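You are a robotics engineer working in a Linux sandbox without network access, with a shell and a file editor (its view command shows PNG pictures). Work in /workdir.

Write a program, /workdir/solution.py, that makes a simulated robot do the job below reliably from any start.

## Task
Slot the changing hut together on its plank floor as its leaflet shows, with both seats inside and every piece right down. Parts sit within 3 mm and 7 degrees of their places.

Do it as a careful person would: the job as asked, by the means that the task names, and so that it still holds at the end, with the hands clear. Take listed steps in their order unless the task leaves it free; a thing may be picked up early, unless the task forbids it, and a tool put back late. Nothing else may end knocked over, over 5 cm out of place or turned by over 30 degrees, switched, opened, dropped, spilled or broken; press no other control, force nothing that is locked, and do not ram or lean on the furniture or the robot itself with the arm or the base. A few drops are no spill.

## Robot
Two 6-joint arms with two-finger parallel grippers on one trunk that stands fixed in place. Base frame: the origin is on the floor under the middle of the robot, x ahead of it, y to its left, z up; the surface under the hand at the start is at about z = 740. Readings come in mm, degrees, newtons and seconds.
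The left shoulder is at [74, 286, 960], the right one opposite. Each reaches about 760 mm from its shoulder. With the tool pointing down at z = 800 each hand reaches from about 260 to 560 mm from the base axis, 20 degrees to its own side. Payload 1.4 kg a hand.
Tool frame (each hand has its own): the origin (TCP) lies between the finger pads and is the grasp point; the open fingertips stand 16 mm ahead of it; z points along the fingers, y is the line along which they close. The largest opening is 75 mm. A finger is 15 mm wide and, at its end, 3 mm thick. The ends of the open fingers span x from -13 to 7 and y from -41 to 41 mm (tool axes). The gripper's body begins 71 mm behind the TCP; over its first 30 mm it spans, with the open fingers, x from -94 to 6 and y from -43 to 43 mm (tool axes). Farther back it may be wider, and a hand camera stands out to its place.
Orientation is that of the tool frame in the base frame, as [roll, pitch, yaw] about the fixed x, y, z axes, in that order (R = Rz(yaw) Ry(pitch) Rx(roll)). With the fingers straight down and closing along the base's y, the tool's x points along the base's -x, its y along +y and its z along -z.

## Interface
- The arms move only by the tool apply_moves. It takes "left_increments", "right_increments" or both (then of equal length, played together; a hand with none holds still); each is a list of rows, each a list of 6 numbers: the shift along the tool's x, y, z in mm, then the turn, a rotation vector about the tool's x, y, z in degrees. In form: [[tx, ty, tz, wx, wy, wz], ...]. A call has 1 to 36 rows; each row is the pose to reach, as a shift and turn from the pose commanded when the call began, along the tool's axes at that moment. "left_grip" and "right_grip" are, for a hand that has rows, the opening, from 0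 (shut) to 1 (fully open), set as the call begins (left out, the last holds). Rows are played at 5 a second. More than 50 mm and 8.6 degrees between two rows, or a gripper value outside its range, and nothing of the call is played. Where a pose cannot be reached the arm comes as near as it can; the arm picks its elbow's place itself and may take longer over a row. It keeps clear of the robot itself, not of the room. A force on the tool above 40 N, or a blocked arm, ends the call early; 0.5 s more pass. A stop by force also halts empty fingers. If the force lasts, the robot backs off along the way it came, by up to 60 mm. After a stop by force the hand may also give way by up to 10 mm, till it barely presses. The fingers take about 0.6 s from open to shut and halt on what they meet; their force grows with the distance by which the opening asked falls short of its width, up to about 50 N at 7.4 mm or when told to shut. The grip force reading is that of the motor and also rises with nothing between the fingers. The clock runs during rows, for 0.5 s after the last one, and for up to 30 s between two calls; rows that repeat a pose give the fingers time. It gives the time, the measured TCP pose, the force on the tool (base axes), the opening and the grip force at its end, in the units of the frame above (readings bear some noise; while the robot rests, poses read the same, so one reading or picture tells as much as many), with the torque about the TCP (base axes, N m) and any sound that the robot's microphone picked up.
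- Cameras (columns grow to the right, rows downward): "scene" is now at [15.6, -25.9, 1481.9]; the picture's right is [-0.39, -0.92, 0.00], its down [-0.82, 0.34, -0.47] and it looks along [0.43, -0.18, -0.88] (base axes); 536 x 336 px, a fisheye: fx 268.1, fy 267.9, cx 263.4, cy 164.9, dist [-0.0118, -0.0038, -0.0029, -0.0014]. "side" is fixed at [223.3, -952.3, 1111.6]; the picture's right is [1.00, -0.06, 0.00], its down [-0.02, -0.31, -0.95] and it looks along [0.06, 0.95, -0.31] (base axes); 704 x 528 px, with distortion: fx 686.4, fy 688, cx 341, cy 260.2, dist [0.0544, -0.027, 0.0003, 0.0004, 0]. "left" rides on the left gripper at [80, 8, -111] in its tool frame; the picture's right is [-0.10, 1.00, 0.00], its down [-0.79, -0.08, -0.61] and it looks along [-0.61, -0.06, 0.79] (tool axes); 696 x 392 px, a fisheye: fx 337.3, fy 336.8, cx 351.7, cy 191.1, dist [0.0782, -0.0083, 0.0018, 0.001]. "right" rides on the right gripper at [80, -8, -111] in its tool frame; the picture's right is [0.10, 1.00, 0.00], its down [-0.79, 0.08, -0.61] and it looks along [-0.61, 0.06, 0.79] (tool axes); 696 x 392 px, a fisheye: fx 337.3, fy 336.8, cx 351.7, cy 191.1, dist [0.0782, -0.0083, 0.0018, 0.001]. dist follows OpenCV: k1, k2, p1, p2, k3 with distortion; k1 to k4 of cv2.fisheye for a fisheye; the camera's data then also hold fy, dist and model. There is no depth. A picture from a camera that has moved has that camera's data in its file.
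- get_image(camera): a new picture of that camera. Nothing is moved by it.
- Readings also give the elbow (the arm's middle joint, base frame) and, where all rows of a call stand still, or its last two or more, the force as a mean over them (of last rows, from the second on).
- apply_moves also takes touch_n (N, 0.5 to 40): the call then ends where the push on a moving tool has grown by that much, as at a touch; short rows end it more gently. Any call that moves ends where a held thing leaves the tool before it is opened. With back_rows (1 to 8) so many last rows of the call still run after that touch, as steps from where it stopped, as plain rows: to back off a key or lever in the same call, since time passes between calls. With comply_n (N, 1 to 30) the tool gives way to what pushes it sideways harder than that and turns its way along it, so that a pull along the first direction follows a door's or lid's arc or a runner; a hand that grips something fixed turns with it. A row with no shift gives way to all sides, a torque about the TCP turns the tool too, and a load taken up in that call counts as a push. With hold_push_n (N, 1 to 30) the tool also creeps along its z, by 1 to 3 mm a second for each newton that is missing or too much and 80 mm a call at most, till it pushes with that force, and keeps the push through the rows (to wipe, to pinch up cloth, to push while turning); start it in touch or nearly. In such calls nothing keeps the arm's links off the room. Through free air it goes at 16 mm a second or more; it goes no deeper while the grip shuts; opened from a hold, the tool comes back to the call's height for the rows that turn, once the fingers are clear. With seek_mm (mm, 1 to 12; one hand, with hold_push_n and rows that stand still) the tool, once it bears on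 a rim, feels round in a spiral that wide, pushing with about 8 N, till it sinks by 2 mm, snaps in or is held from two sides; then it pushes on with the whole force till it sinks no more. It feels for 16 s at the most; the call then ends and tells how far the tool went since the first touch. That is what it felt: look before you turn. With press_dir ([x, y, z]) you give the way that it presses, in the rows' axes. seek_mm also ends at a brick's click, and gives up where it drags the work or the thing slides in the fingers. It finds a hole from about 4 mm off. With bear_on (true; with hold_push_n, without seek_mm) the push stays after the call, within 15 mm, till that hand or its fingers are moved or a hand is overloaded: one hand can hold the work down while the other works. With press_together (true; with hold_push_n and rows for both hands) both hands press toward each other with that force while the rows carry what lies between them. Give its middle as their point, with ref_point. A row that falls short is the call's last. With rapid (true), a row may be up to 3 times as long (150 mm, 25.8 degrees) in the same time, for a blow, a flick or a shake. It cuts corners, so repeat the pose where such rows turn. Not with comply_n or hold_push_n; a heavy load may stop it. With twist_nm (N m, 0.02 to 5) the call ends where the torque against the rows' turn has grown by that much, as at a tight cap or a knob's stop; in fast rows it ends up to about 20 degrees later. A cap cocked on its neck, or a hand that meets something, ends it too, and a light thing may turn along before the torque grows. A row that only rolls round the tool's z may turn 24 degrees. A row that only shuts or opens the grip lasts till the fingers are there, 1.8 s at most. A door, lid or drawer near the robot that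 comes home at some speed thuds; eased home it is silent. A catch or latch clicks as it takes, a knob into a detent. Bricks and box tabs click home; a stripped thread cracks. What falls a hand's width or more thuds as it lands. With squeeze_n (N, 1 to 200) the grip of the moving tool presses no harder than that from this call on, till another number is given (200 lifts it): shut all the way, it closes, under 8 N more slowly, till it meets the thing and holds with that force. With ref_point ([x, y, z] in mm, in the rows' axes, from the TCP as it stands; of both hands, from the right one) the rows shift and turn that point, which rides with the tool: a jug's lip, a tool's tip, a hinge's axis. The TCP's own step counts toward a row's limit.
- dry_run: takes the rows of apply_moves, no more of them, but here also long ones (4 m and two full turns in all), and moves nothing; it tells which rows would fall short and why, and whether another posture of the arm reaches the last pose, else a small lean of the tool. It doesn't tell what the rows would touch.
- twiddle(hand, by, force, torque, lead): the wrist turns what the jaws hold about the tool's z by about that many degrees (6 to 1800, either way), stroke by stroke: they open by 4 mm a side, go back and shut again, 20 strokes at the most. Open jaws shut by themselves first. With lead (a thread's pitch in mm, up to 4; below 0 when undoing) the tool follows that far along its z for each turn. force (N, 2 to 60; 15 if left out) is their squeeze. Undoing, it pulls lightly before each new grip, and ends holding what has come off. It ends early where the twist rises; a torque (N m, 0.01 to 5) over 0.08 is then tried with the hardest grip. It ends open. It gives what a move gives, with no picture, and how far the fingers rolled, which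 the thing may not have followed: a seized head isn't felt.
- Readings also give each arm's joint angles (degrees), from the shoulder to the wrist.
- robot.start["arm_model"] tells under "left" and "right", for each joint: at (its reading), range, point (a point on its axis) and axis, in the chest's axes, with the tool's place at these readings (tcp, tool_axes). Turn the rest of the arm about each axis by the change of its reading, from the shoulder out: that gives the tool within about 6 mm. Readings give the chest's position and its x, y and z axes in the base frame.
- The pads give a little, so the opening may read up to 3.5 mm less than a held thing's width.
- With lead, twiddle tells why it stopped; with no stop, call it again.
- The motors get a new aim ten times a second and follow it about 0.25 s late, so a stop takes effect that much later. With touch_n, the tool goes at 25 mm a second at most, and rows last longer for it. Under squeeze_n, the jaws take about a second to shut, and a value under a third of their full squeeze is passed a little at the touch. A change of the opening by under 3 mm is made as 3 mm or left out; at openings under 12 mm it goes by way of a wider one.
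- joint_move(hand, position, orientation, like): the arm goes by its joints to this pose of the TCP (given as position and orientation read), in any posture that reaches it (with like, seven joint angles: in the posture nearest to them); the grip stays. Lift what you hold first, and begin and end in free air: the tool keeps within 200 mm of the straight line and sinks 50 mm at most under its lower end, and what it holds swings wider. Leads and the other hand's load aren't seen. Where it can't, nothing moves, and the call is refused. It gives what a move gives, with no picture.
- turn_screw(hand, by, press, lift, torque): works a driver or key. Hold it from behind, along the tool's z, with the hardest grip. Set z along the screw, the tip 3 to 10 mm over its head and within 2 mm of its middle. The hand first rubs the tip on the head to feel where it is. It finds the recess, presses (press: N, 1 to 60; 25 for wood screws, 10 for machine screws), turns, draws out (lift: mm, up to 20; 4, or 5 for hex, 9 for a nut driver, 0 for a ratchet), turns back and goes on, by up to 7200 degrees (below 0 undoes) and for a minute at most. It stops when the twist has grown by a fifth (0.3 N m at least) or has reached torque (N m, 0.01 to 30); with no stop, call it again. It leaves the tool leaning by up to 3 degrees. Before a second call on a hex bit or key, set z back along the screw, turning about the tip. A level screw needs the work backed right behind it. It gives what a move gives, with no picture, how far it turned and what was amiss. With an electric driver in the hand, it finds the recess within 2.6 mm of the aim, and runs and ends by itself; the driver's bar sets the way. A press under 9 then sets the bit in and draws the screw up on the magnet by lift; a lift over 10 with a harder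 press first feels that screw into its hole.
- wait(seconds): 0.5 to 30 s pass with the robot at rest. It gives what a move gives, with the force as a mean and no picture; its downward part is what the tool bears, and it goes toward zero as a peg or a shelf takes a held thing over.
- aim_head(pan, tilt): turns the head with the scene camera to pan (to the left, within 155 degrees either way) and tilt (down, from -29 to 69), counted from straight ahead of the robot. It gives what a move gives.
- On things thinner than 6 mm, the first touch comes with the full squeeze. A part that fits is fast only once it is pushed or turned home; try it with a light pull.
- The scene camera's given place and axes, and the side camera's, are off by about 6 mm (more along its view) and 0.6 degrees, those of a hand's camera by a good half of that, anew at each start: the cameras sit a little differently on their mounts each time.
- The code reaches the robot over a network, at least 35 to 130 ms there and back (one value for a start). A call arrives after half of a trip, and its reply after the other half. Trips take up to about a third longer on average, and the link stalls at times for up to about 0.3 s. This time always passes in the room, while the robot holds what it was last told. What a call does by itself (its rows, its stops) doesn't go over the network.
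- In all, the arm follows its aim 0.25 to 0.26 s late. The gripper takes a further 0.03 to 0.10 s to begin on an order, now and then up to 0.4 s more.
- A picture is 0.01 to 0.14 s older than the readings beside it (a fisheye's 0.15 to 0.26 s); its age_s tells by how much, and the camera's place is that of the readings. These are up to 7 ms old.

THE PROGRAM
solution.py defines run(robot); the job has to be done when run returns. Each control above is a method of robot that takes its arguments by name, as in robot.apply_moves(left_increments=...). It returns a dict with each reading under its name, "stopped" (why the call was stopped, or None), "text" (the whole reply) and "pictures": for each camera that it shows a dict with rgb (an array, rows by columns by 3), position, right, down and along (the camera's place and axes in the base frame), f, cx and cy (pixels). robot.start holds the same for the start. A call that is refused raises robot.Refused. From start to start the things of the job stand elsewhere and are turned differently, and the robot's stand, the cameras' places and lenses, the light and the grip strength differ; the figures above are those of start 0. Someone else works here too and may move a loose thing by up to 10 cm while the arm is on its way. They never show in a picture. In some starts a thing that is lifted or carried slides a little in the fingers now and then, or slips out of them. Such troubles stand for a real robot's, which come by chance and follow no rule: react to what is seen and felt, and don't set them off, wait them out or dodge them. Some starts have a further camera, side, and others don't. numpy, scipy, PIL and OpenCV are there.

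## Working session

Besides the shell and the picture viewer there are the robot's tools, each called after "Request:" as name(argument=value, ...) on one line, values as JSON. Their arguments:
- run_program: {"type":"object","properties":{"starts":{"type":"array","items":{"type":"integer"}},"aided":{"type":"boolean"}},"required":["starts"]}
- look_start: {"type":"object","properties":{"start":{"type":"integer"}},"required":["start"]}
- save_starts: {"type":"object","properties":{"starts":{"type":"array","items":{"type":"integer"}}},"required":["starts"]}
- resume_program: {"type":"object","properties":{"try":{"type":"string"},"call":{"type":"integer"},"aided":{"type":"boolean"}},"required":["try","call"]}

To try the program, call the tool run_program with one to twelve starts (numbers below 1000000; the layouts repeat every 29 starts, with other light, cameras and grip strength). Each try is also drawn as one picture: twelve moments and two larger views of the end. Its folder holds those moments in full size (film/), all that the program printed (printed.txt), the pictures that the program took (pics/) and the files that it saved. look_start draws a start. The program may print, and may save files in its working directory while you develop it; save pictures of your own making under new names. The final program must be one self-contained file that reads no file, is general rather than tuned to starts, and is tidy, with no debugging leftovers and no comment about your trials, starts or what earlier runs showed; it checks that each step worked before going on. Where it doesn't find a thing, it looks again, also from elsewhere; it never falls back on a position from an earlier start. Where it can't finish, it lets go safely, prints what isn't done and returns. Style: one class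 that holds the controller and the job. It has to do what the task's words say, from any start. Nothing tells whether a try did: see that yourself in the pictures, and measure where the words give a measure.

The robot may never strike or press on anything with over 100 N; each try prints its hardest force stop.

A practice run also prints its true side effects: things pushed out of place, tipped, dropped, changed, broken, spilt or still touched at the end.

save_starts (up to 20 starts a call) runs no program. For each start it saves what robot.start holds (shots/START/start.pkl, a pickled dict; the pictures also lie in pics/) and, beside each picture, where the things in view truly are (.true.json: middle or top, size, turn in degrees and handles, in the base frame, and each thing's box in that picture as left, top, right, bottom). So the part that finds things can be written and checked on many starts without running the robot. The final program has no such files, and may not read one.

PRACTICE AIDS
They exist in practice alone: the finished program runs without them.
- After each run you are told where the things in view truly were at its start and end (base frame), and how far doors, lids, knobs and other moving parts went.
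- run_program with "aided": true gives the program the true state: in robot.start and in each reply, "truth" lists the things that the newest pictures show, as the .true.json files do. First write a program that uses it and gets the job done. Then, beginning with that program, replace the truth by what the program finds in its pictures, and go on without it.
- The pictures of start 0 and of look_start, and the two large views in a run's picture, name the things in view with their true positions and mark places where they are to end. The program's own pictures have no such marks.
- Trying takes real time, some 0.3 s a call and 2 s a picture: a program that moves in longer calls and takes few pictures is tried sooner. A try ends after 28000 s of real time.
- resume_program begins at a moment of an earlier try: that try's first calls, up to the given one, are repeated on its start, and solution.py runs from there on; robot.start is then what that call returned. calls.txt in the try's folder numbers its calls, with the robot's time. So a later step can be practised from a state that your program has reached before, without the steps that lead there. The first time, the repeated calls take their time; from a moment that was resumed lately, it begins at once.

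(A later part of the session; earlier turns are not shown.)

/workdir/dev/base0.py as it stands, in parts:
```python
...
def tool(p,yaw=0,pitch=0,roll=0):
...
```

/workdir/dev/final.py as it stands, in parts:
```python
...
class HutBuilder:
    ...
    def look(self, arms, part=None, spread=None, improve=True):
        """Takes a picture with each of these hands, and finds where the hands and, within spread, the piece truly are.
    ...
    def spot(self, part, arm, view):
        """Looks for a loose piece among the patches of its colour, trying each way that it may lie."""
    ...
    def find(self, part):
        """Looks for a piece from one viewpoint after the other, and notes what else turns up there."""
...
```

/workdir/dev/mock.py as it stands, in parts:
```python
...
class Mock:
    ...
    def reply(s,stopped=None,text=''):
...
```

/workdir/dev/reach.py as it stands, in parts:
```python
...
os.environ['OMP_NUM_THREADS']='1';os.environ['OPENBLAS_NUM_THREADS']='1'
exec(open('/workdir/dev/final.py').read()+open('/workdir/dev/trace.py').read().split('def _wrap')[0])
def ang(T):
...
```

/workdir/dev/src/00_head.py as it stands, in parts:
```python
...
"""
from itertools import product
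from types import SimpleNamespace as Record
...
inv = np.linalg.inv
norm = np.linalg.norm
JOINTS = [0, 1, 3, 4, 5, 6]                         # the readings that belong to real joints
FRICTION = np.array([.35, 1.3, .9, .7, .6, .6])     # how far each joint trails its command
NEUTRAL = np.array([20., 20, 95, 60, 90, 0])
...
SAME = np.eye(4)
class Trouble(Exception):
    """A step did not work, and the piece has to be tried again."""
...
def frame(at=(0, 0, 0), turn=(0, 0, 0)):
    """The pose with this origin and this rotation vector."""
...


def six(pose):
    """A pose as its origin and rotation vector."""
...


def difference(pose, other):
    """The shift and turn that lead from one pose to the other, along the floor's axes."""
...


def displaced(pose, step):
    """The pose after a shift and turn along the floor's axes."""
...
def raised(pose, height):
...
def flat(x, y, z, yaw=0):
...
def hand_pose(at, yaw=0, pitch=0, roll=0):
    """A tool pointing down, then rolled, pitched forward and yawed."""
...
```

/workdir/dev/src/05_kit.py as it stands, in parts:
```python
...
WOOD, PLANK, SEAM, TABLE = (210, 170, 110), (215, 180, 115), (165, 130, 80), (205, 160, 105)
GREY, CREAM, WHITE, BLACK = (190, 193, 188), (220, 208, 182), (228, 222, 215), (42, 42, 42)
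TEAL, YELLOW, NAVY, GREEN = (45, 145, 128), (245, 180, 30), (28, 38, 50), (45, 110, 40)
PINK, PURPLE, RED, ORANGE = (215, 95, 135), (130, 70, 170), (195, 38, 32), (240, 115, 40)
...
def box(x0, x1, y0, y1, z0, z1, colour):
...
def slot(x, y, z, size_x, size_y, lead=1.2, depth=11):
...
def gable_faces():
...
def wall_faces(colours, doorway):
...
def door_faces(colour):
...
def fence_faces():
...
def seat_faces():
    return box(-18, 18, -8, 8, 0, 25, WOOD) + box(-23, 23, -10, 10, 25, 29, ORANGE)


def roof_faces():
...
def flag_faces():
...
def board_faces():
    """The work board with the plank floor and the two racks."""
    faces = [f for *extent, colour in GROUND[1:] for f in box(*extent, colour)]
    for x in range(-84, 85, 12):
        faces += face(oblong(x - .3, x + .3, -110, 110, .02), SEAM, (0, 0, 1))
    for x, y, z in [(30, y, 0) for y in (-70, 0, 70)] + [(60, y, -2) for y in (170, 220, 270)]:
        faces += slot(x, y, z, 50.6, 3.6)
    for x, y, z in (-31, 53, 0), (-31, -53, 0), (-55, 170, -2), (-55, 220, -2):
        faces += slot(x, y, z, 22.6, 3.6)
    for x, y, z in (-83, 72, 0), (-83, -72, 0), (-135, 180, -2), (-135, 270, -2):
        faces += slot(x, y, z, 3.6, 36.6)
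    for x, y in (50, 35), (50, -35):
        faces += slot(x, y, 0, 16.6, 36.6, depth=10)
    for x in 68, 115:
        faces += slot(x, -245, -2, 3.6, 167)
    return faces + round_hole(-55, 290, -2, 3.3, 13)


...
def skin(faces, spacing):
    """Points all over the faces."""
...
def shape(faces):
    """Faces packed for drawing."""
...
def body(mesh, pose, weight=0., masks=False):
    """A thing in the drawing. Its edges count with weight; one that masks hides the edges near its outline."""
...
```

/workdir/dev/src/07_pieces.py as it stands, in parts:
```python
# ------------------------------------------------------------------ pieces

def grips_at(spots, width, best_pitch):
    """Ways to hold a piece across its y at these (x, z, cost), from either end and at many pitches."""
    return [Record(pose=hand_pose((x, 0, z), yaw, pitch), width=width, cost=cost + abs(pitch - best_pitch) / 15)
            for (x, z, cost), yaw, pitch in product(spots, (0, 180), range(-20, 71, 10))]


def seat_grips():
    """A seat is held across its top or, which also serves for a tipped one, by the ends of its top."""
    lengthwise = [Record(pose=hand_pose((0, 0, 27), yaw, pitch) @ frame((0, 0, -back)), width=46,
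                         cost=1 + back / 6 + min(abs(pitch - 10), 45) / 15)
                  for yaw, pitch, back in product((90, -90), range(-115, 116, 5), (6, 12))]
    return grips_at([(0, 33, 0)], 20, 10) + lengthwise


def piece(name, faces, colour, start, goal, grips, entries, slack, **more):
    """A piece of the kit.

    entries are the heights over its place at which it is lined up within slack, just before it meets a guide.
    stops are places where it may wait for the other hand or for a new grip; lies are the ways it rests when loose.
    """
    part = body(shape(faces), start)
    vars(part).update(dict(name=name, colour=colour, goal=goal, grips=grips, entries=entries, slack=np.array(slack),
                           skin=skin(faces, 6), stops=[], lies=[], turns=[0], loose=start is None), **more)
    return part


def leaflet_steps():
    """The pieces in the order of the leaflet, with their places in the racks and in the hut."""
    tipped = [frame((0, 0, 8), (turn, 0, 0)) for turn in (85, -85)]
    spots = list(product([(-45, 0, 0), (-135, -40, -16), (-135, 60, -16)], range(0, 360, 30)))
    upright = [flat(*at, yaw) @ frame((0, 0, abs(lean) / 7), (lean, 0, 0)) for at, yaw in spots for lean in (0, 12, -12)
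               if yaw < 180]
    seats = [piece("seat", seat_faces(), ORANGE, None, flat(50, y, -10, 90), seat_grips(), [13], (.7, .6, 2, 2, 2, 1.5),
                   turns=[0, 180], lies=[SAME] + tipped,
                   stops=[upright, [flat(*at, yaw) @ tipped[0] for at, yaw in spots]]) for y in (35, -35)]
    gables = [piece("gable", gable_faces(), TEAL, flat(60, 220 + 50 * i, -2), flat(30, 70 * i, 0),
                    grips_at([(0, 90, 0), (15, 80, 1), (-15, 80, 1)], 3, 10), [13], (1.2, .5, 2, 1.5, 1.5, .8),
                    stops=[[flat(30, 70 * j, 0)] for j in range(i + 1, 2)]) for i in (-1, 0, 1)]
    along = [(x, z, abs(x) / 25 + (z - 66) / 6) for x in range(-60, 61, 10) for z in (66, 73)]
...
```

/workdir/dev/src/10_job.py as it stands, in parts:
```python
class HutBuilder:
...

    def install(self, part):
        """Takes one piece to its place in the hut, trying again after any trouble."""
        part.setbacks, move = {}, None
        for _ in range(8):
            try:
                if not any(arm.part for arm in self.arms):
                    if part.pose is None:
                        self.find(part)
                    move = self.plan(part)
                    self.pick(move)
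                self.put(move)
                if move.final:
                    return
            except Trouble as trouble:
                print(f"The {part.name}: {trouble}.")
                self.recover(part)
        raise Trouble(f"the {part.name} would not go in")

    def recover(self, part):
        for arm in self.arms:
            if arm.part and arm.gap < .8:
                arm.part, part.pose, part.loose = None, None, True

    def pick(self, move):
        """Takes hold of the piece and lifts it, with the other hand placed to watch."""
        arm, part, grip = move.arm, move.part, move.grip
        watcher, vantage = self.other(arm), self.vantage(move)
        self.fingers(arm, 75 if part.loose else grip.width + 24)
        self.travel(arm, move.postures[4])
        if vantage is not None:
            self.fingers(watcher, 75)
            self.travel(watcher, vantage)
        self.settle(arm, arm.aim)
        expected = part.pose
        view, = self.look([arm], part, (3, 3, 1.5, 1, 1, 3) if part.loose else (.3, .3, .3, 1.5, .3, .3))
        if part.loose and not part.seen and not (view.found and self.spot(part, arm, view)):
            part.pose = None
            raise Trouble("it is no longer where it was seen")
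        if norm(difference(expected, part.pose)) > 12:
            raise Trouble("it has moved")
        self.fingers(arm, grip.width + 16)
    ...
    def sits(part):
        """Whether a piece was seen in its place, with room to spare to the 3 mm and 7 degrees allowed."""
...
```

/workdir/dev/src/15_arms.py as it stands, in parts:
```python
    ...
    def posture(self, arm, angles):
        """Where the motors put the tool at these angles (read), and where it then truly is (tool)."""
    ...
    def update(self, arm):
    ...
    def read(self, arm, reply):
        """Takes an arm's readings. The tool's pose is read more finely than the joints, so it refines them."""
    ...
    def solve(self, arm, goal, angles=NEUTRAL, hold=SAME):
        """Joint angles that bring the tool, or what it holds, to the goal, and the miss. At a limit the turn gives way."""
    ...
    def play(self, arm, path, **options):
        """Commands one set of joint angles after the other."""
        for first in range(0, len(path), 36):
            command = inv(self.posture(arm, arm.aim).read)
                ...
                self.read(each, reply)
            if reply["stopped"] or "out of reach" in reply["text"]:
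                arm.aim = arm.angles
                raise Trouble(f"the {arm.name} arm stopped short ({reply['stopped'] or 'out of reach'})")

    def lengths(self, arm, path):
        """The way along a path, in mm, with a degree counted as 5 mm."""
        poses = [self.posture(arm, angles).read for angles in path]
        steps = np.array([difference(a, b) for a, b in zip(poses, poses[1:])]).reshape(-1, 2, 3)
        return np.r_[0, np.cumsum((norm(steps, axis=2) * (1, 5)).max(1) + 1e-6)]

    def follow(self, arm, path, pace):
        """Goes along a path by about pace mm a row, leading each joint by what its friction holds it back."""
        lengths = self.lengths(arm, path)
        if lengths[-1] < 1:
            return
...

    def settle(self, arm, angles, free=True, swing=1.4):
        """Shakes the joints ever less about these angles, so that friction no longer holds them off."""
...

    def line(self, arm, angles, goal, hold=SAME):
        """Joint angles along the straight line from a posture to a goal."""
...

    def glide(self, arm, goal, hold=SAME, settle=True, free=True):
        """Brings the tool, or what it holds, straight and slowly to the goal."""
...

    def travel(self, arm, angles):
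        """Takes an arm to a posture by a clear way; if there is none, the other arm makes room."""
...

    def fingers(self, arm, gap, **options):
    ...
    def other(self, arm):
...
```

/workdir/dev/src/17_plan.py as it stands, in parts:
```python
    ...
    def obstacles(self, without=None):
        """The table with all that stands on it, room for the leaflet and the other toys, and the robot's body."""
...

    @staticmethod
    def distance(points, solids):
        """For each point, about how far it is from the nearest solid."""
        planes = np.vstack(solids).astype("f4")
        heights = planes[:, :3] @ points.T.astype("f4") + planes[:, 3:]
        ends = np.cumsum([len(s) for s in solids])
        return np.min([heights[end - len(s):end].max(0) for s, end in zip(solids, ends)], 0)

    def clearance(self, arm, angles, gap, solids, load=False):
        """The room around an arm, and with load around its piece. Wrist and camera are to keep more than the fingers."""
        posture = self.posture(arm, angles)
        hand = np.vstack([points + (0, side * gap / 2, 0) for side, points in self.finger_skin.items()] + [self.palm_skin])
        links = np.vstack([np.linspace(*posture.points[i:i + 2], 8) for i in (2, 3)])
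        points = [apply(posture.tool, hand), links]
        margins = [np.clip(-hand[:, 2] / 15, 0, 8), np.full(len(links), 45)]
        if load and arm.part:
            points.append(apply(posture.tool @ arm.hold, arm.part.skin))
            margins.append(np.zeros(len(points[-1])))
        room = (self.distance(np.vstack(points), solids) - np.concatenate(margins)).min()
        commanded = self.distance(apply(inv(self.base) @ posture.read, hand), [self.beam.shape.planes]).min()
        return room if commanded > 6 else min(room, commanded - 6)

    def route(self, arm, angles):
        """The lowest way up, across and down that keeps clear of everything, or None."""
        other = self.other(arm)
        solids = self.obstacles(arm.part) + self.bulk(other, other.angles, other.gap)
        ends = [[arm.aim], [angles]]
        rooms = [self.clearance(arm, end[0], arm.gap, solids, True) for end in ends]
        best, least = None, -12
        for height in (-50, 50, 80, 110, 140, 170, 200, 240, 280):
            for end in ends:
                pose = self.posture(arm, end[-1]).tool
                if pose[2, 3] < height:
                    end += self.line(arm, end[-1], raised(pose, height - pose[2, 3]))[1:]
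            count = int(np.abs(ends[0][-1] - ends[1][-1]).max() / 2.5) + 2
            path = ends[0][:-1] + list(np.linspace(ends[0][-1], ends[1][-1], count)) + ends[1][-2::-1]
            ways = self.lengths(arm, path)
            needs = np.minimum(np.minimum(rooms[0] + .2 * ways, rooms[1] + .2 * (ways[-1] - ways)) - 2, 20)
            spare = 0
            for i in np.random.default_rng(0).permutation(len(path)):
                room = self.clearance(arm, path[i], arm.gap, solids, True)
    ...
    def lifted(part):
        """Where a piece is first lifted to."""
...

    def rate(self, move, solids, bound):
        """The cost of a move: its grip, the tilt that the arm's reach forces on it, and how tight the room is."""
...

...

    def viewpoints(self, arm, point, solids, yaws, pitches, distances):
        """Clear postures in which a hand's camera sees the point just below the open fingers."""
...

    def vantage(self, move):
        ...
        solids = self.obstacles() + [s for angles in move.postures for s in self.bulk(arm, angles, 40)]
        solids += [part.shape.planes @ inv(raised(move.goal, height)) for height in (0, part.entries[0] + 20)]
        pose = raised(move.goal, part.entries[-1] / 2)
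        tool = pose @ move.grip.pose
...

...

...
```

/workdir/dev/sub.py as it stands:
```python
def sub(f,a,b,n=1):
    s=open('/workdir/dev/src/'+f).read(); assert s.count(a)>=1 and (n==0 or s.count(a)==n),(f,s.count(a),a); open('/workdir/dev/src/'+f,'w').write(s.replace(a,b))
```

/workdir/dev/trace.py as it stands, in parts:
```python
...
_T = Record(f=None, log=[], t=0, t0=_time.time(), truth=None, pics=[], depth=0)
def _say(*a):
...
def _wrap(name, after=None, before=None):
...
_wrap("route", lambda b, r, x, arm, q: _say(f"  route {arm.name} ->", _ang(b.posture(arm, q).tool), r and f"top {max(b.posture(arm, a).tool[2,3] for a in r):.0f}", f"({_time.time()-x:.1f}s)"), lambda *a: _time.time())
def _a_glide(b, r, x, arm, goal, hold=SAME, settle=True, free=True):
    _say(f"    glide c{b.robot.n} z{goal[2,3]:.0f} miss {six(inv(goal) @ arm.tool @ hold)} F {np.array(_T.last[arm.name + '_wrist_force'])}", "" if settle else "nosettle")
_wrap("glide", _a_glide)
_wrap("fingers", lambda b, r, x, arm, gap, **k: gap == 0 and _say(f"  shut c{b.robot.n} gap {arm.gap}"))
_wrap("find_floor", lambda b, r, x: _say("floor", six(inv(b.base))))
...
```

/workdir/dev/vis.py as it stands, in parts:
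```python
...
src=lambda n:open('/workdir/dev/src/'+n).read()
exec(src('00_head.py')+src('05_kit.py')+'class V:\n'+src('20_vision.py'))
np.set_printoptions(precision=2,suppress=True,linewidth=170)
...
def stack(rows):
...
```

```bash
cd /workdir; cat dev/sub.py; cp -r dev/src dev/src_v1; python - <<'EOF'
import sys; sys.path.insert(0,'/workdir/dev')
from sub import sub
import re
sub('00_head.py',"[.35, 1.3, .9, .7, .6, .6])     #","[.45, 1.3, .85, .75, .75, .7])  #")
sub('05_kit.py',"box(-18, 18, -8, 8, 0, 25, WOOD) + box(-23, 23, -10, 10, 25, 29, ORANGE)","box(-18, 18, -8, 8, 0, 24, WOOD) + box(-23, 23, -10, 10, 24, 28, ORANGE)")
sub('05_kit.py',"slot(x, y, 0, 16.6, 36.6, depth=10)","slot(x, y, 0, 16.6, 36.6)")
open('/workdir/dev/src/07_pieces.py','w').write('''# ------------------------------------------------------------------ pieces

def grips_at(spots, width, best_pitch):
    """Ways to hold a piece across its y at these (x, z, cost), from either end and at many pitches."""
    return [Record(pose=hand_pose((x, 0, z), yaw, pitch), width=width, cost=cost + abs(pitch - best_pitch) / 15)
            for (x, z, cost), yaw, pitch in product(spots, (0, 180), range(-20, 71, 10))]


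def seat_grips():
    """A seat is held across its top or, which also serves for a tipped one, by the ends of its top."""
    lengthwise = [Record(pose=hand_pose((0, 0, 26), yaw, pitch) @ frame((0, 0, -back)), width=46,
                         cost=1 + back / 6 + min(abs(pitch - 10), 45) / 15)
                  for yaw, pitch, back in product((90, -90), range(-115, 116, 5), (6, 12))]
    return grips_at([(0, 31, 0)], 20, 10) + lengthwise


def piece(name, faces, colour, start, goal, grips, guides, **more):
    """A piece of the kit.

    guides are the heights over its place at which it meets something that it has to slip into or over.
    stops are places where it may wait for the other hand or for a new grip; lies are the ways it rests when loose.
    """
    part = body(shape(faces), start)
    vars(part).update(dict(name=name, colour=colour, goal=goal, grips=grips, guides=guides, skin=skin(faces, 6),
                           stops=[], lies=[], turns=[0], loose=start is None, away=0, pivot=0, give=1.5), **more)
    return part


def leaflet_steps():
    """The pieces in the order of the leaflet, with their places in the racks and in the hut."""
    tipped = [frame((0, 0, 8), (turn, 0, 0)) for turn in (85, -85)]
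    spots = list(product([(-45, 0, 0), (-135, -40, -16), (-135, 60, -16)], range(0, 360, 30)))
    upright = [flat(*at, yaw) @ frame((0, 0, abs(lean) / 7), (lean, 0, 0)) for at, yaw in spots for lean in (0, 12, -12)
               if yaw < 180]
    seats = [piece("seat", seat_faces(), ORANGE, None, flat(50, y, -11, 90), seat_grips(), [11],
                   turns=[0, 180], lies=[SAME] + tipped,
                   stops=[upright, [flat(*at, yaw) @ tipped[0] for at, yaw in spots]]) for y in (35, -35)]
    gables = [piece("gable", gable_faces(), TEAL, flat(60, 220 + 50 * i, -2), flat(30, 70 * i, 0),
                    grips_at([(0, 90, 0), (15, 80, 1), (-15, 80, 1)], 3, 10), [10],
                    stops=[[flat(30, 70 * j, 0)] for j in range(i + 1, 2)]) for i in (-1, 0, 1)]
    along = [(x, z, abs(x) / 25 + (z - 66) / 6) for x in range(-70, 71, 10) for z in (66, 73, 80)]
    walls = [piece(name, wall_faces(colours, doorway), colours[1], flat(rack, -245, -13, 90), flat(x, 0, 0, 90),
                   grips_at(along, 3, 10), [82, 44], pivot=38, give=6)
             for name, colours, doorway, rack, x in (
                 ("plain wall", (CREAM, TEAL), [], 115, 70),
                 ("doorway wall", (WHITE, YELLOW), [(19, 0), (19, 58), (51, 58), (51, 0)], 68, -10))]
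    corner = [(0, 46, 0), (-7, 48, .3), (-11, 52, .8), (-12, 57, 1.5), (-16, 55, 2.5)]
    doors = [piece(name, door_faces(colour), colour, flat(-55, rack, -2), flat(-31, y, 0), grips_at(corner, 3, 20), [10],
                   away=15, stops=[[flat(-31, -y, 0)]] * (y < 0))
             for name, colour, rack, y in (("purple door", PURPLE, 220, -53), ("pink door", PINK, 170, 53))]
    fences = [piece("fence", fence_faces(), CREAM, flat(-135, rack, -2, 90), flat(-83, y, 0, 90),
                    grips_at([(0, 24, 0)], 3, 10), [10],
                    stops=[[flat(-83, -y, 0, 90)]] * (y < 0)) for rack, y in ((180, -72), (270, 72))]
    roof = piece("roof", roof_faces(), RED, None, flat(30, 0, 65.5, 90),
                 grips_at([(x, 61.5, abs(x) / 20) for x in range(-60, 61, 20)], 14, 10), [19],
                 turns=[0, 180], lies=[SAME], pivot=35, give=3)
    flag = piece("flag", flag_faces(), GREEN, flat(-55, 290, -14.5, 90) @ frame(turn=(0, 4, 0)), flat(30, 0, 114, -90),
                 grips_at([(0, 38, 0), (0, 48, 1)], 6, 20), [13],
                 stops=[[flat(-55, 290, -14.5, -90)]] + [[flat(30, 0, 114, turn - 90)] for turn in (40, -40, 80, -80)])
    return seats + gables + walls + doors + fences + [roof, flag]


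''')
s=open('/workdir/dev/src/10_job.py').read()
s=s[:s.index("    def install(self, part):")]+'''    def install(self, part):
        """Takes one piece to its place in the hut, trying again after any trouble."""
        part.setbacks, move = {}, None
        for _ in range(10):
            try:
                if not any(arm.part for arm in self.arms):
                    if part.pose is None:
                        self.find(part)
                    move = self.plan(part)
                    self.pick(move)
                self.put(move)
                if move.final:
                    return
            except Trouble as trouble:
                print(f"The {part.name}: {trouble}.")
                self.recover(part)
        raise Trouble(f"the {part.name} would not go in")

    def recover(self, part):
        for arm in self.arms:
            if arm.part:
                self.fingers(arm, 0)
                if arm.gap < .8:
                    arm.part, part.pose, part.loose = None, None, True

    def pick(self, move):
        """Takes hold of the piece and lifts it, with the other hand placed to watch."""
        arm, part, grip = move.arm, move.part, move.grip
        watcher, vantage = self.other(arm), self.vantage(move)
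        self.fingers(arm, 75 if part.loose else grip.width + 24)
        self.travel(arm, move.postures[4])
        if vantage is not None:
            self.fingers(watcher, 75)
            self.travel(watcher, vantage)
        expected = part.pose
        view, = self.look([arm], part, (3, 3, 1.5, 1, 1, 3) if part.loose else (.3, .3, .3, 1.5, .3, .3))
        if part.loose and not part.seen and not (view.found and self.spot(part, arm, view)):
            part.pose = None
            raise Trouble("it is no longer where it was seen")
        if norm(difference(expected, part.pose)) > 12:
            raise Trouble("it has moved")
        self.fingers(arm, grip.width + 16)
        self.reach(arm, part.pose @ grip.pose)
        self.fingers(arm, 0)
        if not max(.8, grip.width - 4) < arm.gap < grip.width + 2:
            self.let_go(arm, grip.width)
            part.setbacks[id(grip)] = part.setbacks.get(id(grip), 0) + 2
            raise Trouble("the fingers missed it")
        arm.part, arm.hold = part, inv(arm.tool) @ part.pose
        arm.hold = self.squared(arm.hold, inv(grip.pose))
        if not self.engaged(part, move.goal):
            self.glide(arm, self.lifted(part), arm.hold)

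    @staticmethod
    def squared(hold, planned):
        """How a piece lies in the hand once the pads have pressed it into their middle plane."""
        step = difference(planned, hold)
        return displaced(planned, step * (1, 0, 1, 0, 1, 0))

    @staticmethod
    def engaged(part, goal):
        """Whether a piece already stands within the last of its guides."""
        miss = difference(goal, part.pose)
        return norm(miss[:2]) < 5 and miss[2] < part.guides[-1] - 4 and norm(miss[3:]) < 6

    def put(self, move):
        """Carries the piece over its place, sinks it home, lets go and checks that it sits."""
        arm, part, goal = move.arm, move.part, move.goal
        eyes = [self.other(arm), arm]
        if not self.engaged(part, goal):
            self.travel(arm, self.solve(arm, self.hover(part, goal), move.postures[1], arm.hold)[0])
        shift = np.zeros(6)
        for attempt in range(8):
            self.check_hold(eyes, part)
            if self.sink(arm, displaced(goal, shift), eyes):
                break
            miss = difference(goal, part.pose)
            shift[:2] = np.clip(shift[:2] - .5 * miss[:2], -3, 3)
            self.glide(arm, raised(goal, miss[2] + 8), arm.hold)
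        else:
            raise Trouble("it does not sink home")
        self.let_go(arm, move.grip.width)
        part.loose = not move.final and bool(part.lies)
        self.look(eyes, part, (1, 1, 1.5, 2, 1, 1))
        if move.final and not self.sits(part):
            raise Trouble("it does not sit right")

    def check_hold(self, eyes, part):
        """Finds how the piece lies in the fingers."""
        for scale in 1, 3:
            self.look(eyes, part, (4 * scale, .7, 4 * scale, .5, 3 * scale, .5))
            if part.seen:
                return

    def sink(self, arm, goal, eyes):
        """Works the held piece through each of its guides and presses it home. Tells whether it got there."""
        part = arm.part
        pivot = frame((0, 0, part.pivot))

        def height():
            return part.pose[2, 3] - goal[2, 3]

        def lower(to, shaking):
            path = self.line(arm, arm.aim, raised(goal, to) @ pivot, arm.hold @ pivot)
            self.shake(arm, path) if shaking else self.follow(arm, path, 8)

        for guide in part.guides:
            if height() > guide - 4:
                lower(guide + 4, False)
                lower(max(guide - 18, -5), True)
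                if height() > guide - 7:
                    return False
        if guide - 18 > -5:
            lower(-6, True)
        self.look(eyes, part, (1.5, .4, 1.5, .3, 1, .3), improve=False)
        return height() < 2

    def let_go(self, arm, width):
        """Opens the fingers a little and draws them straight back."""
        self.fingers(arm, width + 12)
        arm.part = None
        self.glide(arm, self.posture(arm, arm.aim).tool @ frame((0, 0, -60)))

'''+s[s.index("    @staticmethod\n    def sits"):]
open('/workdir/dev/src/10_job.py','w').write(s)
s=open('/workdir/dev/src/15_arms.py').read()
a=s.index("    def settle("); b=s.index("    def line(")
s=s[:a]+'''    def shake(self, arm, path):
        """Goes along a short path, swinging the joints to and fro so that friction does not hold them off it."""
        axes = self.posture(arm, path[-1]).axes
        signs = np.sign([1, 1, -axes[1] @ axes[2], -axes[1] @ axes[3], 1, -axes[0] @ axes[5] + 1e-9])
        lengths = self.lengths(arm, path)
        count = min(16 + 4 * int(lengths[-1] / 7), 32)
        ways = np.minimum(np.arange(count) / (count - 8), 1) * lengths[-1]
        rows = np.stack([np.interp(ways, lengths, joint) for joint in np.transpose(path)], 1)
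        swings = np.linspace(1.4, .7, count) * np.resize([-1, -1, 1, 1], count)
        self.play(arm, list(rows + swings[:, None] * signs * FRICTION) + [path[-1]])

'''+s[b:]
a=s.index("    def glide("); b=s.index("    def travel(")
s=s[:a]+'''    def glide(self, arm, goal, hold=SAME):
        """Brings the tool, or what it holds, straight and slowly to the goal."""
        self.follow(arm, self.line(arm, arm.aim, goal, hold), 8)

    def reach(self, arm, goal):
        """Glides the tool to the goal, and shakes it till it rests close to it."""
        self.glide(arm, goal)
        angles = arm.aim
        for allowed in 1.5, 2, 2.5, 3, 3.5:
            if norm(self.posture(arm, angles).tool[:3, 3] - arm.tool[:3, 3]) < allowed:
                break
            self.shake(arm, [arm.aim, arm.aim + .3 * (angles - arm.angles) * (allowed > 1.5)])

'''+s[b:]
a=s.index('''            if reply["stopped"] or''');  b=s.index("    def lengths(")
s=s[:a]+'''            if reply["stopped"] or "out of reach" in reply["text"]:
                self.anchor(arm)
                raise Trouble(f"the {arm.name} arm stopped short ({reply['stopped'] or 'out of reach'})")

    def anchor(self, arm):
        """Sends an arm to where it has stopped, so that its command is known again."""
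        arm.aim = arm.angles
        pose, like = inv(self.base) @ self.posture(arm, arm.aim).read, np.zeros(7)
        like[JOINTS] = arm.aim
        with suppress(self.robot.Refused):
            self.robot.joint_move(hand=arm.name, position=pose[:3, 3].tolist(), like=like.tolist(),
                                  orientation=Rotation.from_matrix(pose[:3, :3]).as_euler("xyz", degrees=True).tolist())

'''+s[b:]
open('/workdir/dev/src/15_arms.py','w').write(s)
sub('00_head.py',"from itertools import product","from contextlib import suppress\nfrom itertools import product")
s=open('/workdir/dev/src/17_plan.py').read()
a=s.index("    def rate("); b=s.index("    def viewpoints(")
s=s[:a]+'''    @staticmethod
    def hover(part, goal):
        """Where a piece is held, clear of everything, to be looked at before it is put down."""
        return frame((-part.away, 0, part.guides[0] + 15)) @ goal

    def rate(self, move, solids, bound):
        """The cost of a move: its grip, how stretched and tilted the arm has to be, and how tight the room is."""
        part, grip = move.part, move.grip
        cost, angles, move.postures = move.cost, NEUTRAL, []
        back = grip.pose @ frame((0, 0, -60))
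        stations = [(move.goal @ grip.pose, part.give), (self.hover(part, move.goal) @ grip.pose, part.give + 5),
                    (move.goal @ back, 20), (part.pose @ grip.pose, 16), (part.pose @ back, 20),
                    (self.lifted(part) @ grip.pose, 20)]
        for i, (pose, tilt) in enumerate(stations):
            angles, miss = self.solve(move.arm, pose, NEUTRAL if i == 3 else angles)
            if norm(miss[:3]) > 1 or norm(miss[3:]) > tilt:
                return np.inf
            cost += 8 * norm(miss[3:]) / tilt + (1, .3, 0, .4, 0, 0)[i] * (max(75 - angles[2], 0) / 18) ** 2
            move.postures.append(angles)
            if cost > bound:
                return np.inf
        room = min(self.clearance(move.arm, angles, grip.width + (12 if i < 3 else 16), solids)
                   for i, angles in enumerate(move.postures))
        return cost + 12 / (room + 1) if room > .5 else np.inf

    def best_move(self, part, goals):
        """The best hand and grip to take a piece to one of these goals, or None."""
        solids = self.obstacles(part)
        moves = [Record(part=part, arm=arm, grip=grip, goal=goal, cost=grip.cost + part.setbacks.get(id(grip), 0))
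                 for arm, grip, goal in product(self.arms, part.grips, goals)
                 if max((part.pose @ grip.pose)[2, 2], (goal @ grip.pose)[2, 2]) < -.3]
        best, least = None, np.inf
        for move in sorted(moves, key=lambda move: move.cost):
            if move.cost + .5 > least:
                break
            cost = self.rate(move, solids, least)
            if cost < least:
                best, least = move, cost
        return best

    def plan(self, part):
        """A piece's next move: to its place in the hut or, failing that, to a stop, best one from which it can go on."""
        here, goals = part.pose, [part.goal @ flat(0, 0, 0, turn) for turn in part.turns]
        chosen = self.best_move(part, goals)
        final = chosen is not None
        for stops in part.stops * (not final):
            move = self.best_move(part, [stop for stop in stops if norm(difference(here, stop)) > 15])
            if move:
                part.pose = move.goal
                onward = self.best_move(part, goals)
                part.pose = here
                chosen = move if onward or not chosen else chosen
                if onward:
                    break
        if not chosen:
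            raise Trouble("no hand can take it to its place")
        chosen.final = final
        return chosen

'''+s[b:]
s=s.replace("part.entries[0] + 20","part.guides[0] + 22").replace("part.entries[-1] / 2","part.guides[-1] + 10")
open('/workdir/dev/src/17_plan.py','w').write(s)
s=open('/workdir/dev/trace.py').read()
a=s.index("def _a_glide"); b=s.index('_wrap("fingers"')
s=s[:a]+'''def _a_move(tag):
    def f(b, r, x, arm, *a):
        s = f"    {tag} c{b.robot.n} e{arm.angles[2]:.0f} off {difference(b.posture(arm, arm.aim).tool, arm.tool)[:3]} F {np.array(_T.last[arm.name + '_wrist_force'])}"
        if arm.part: s += f" togoal {six(inv(_T.move.goal) @ arm.part.pose)}"
        _say(s)
    return f
_wrap("shake", _a_move("shake"))
_wrap("glide", _a_move("glide"))
_wrap("sink", lambda b, r, x, *a: _say("  SINK", r))
'''+s[b:]
open('/workdir/dev/trace.py','w').write(s)
EOF
dev/build.sh; (python dev/reach.py "[(510,-80),(510,-30),(460,-130),(460,70),(360,-130)]" > /tmp/r1.txt &  python dev/reach.py "[(460,-80),(410,-30),(360,70),(360,-30)]" > /tmp/r2.txt; wait); cat /tmp/r1.txt /tmp/r2.txt
```

```text
def sub(f,a,b,n=1):
    s=open('/workdir/dev/src/'+f).read(); assert s.count(a)>=1 and (n==0 or s.count(a)==n),(f,s.count(a),a); open('/workdir/dev/src/'+f,'w').write(s.replace(a,b))
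510 -80 28s seat:r y0p35 x-0 c6 | seat:r y-0p25 x-0 c5 | gable:r y0p50 x0 c5 | gable:l y0p50 x0 c5 | gable:l y0p40 x0 c3 | plain :r y90p40 x-20 c45 t0/6/14 | doorwa:r y90p30 x40 c12 | purple:r y0p50 x-11 c5 | pink d:r y0p50 x-11 c5 | fence:r y90p20 x0 c2 | fence:l y-90p10 x0 c2 | roof:r y90p40 x0 c6 | flag:l y-90p60 x0 c25 t0/0/11
510 -30 29s seat:l y-0p40 x-0 c6 | seat:r y-0p30 x-0 c6 | gable:l y0p50 x-15 c6 | gable:l y0p50 x0 c3 | gable:l y0p30 x0 c2 | plain :r y90p40 x-20 c45 t2/8/11 | doorwa:r y90p30 x-30 c11 t0/0/1 | purple:l y0p50 x-11 c5 | pink d:l y0p50 x-11 c5 | fence:r y90p30 x0 c3 | fence:l y-90p10 x0 c2 | roof:r y90p50 x20 c7 | flag:l y-90p50 x0 c12 t0/1/0
460 -130 19s seat:r y-90p-0 x0 c3 | seat:r y-90p10 x0 c3 | gable:r y0p40 x0 c3 | gable:r y0p50 x0 c4 | gable:l y0p40 x0 c3 | plain :r y90p30 x40 c14 t0/0/1 | doorwa:r y90p10 x20 c4 | purple:r y0p40 x-11 c5 | pink d:r y0p50 x-11 c5 | fence:r y90p10 x0 c2 | fence:l y-90p10 x0 c2 | roof:r y-90p-0 x0 c2 | flag:l y-90p50 x0 c29 t0/0/13
460 70 25s seat:l y90p-0 x0 c3 | seat:l y-90p30 x0 c5 | gable:l y0p30 x0 c2 | gable:l y0p20 x0 c1 | gable:l y0p10 x0 c1 | plain :r y90p40 x-20 c20 t0/5/0 | doorwa:r y90p30 x-30 c6 | purple:l y0p50 x-11 c5 | pink d:l y0p50 x-11 c5 | fence:l y-90p10 x0 c2 | fence:l y-90p10 x0 c2 | roof:r y90p60 x20 c5 | flag:l y-90p40 x0 c3
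360 -130 14s seat:r y-90p-0 x0 c3 | seat:r y0p5 x-0 c4 | gable:r y0p20 x0 c1 | gable:r y0p30 x0 c2 | gable:l y0p20 x0 c1 | plain :r y-90p10 x-20 c4 | doorwa:r y90p10 x20 c4 | purple:r y0p20 x-16 c6 | pink d:l y0p20 x-16 c6 | fence:r y90p10 x0 c2 | fence:l y-90p10 x0 c2 | roof:r y90p10 x0 c1 | flag:r y-90p10 x0 c13 t0/0/3
460 -80 20s seat:r y-90p-10 x0 c4 | seat:r y-90p-0 x0 c3 | gable:r y0p50 x0 c4 | gable:l y0p50 x0 c3 | gable:l y0p30 x0 c2 | plain :r y90p20 x-40 c15 t0/1/1 | doorwa:r y90p10 x20 c5 | purple:r y0p50 x-11 c5 | pink d:l y0p50 x-11 c5 | fence:r y90p10 x0 c2 | fence:l y-90p10 x0 c2 | roof:r y-90p-10 x0 c3 | flag:l y-90p40 x0 c16 t0/2/2
410 -30 14s seat:r y-0p20 x-0 c5 | seat:r y90p10 x0 c3 | gable:l y0p40 x0 c3 | gable:l y0p30 x0 c2 | gable:l y0p10 x0 c1 | plain :r y90p30 x-30 c5 | doorwa:r y90p10 x20 c4 | purple:l y0p40 x-11 c5 | pink d:r y0p40 x-11 c5 | fence:r y90p10 x0 c2 | fence:l y-90p10 x0 c2 | roof:r y90p20 x0 c2 | flag:l y-90p30 x0 c3
360 70 17s seat:l y90p-0 x0 c3 | seat:r y0p5 x-0 c6 | gable:l y0p10 x0 c1 | gable:l y0p10 x0 c1 | gable:l y0p10 x0 c0 | plain :r y90p30 x-30 c5 | doorwa:r y90p20 x-40 c5 | purple:l y0p20 x-16 c6 | pink d:l y0p20 x-16 c6 | fence:l y-90p10 x0 c2 | fence:l y-90p10 x0 c2 | roof:l y-90p30 x0 c3 | flag:l y-90p20 x0 c1
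360 -30 14s seat:l y-90p-0 x0 c4 | seat:r y0p-5 x0 c5 | gable:l y0p30 x0 c3 | gable:l y0p20 x0 c1 | gable:l y0p10 x0 c0 | plain :r y90p20 x30 c5 | doorwa:r y90p10 x20 c4 | purple:l y0p20 x-16 c6 | pink d:l y0p20 x-16 c6 | fence:l y-90p10 x0 c2 | fence:l y-90p10 x0 c2 | roof:r y90p10 x0 c1 | flag:l y-90p20 x0 c2
```

```bash
cd /workdir; ls; ls dev dev/src runs; wc -l dev/src/*; cat dev/build.sh
```

```text
dev
pics
runs
shots
solution.py
start0
dev:
base0.py
build.sh
camlib.py
e1.py
e2.py
e3.py
e4.py
e5.py
e6.py
e7.py
e8.py
final.py
joints.py
mock.py
plot.py
reach.py
sheet.py
src
src_v1
sub.py
trace.py
vis.py

dev/src:
00_head.py
05_kit.py
07_pieces.py
10_job.py
15_arms.py
17_plan.py
20_vision.py
25_seeing.py
90_run.py

runs:
003_start0
004_start15
005_start15
005_start25
006_start15
007_start15
008_start25
009_start7
010_start25
011_start15
011_start25
012_start25
  105 dev/src/00_head.py
  208 dev/src/05_kit.py
   62 dev/src/07_pieces.py
  179 dev/src/10_job.py
  184 dev/src/15_arms.py
  171 dev/src/17_plan.py
  245 dev/src/20_vision.py
  168 dev/src/25_seeing.py
    3 dev/src/90_run.py
 1325 total
#!/bin/sh
# build.sh [dev]: concatenates the sources
cd /workdir
cat dev/src/*.py > dev/final.py
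if [ "$1" = dev ]; then cat dev/final.py dev/trace.py $2 > solution.py; elif [ "$1" = final ]; then cp dev/final.py solution.py; fi
```

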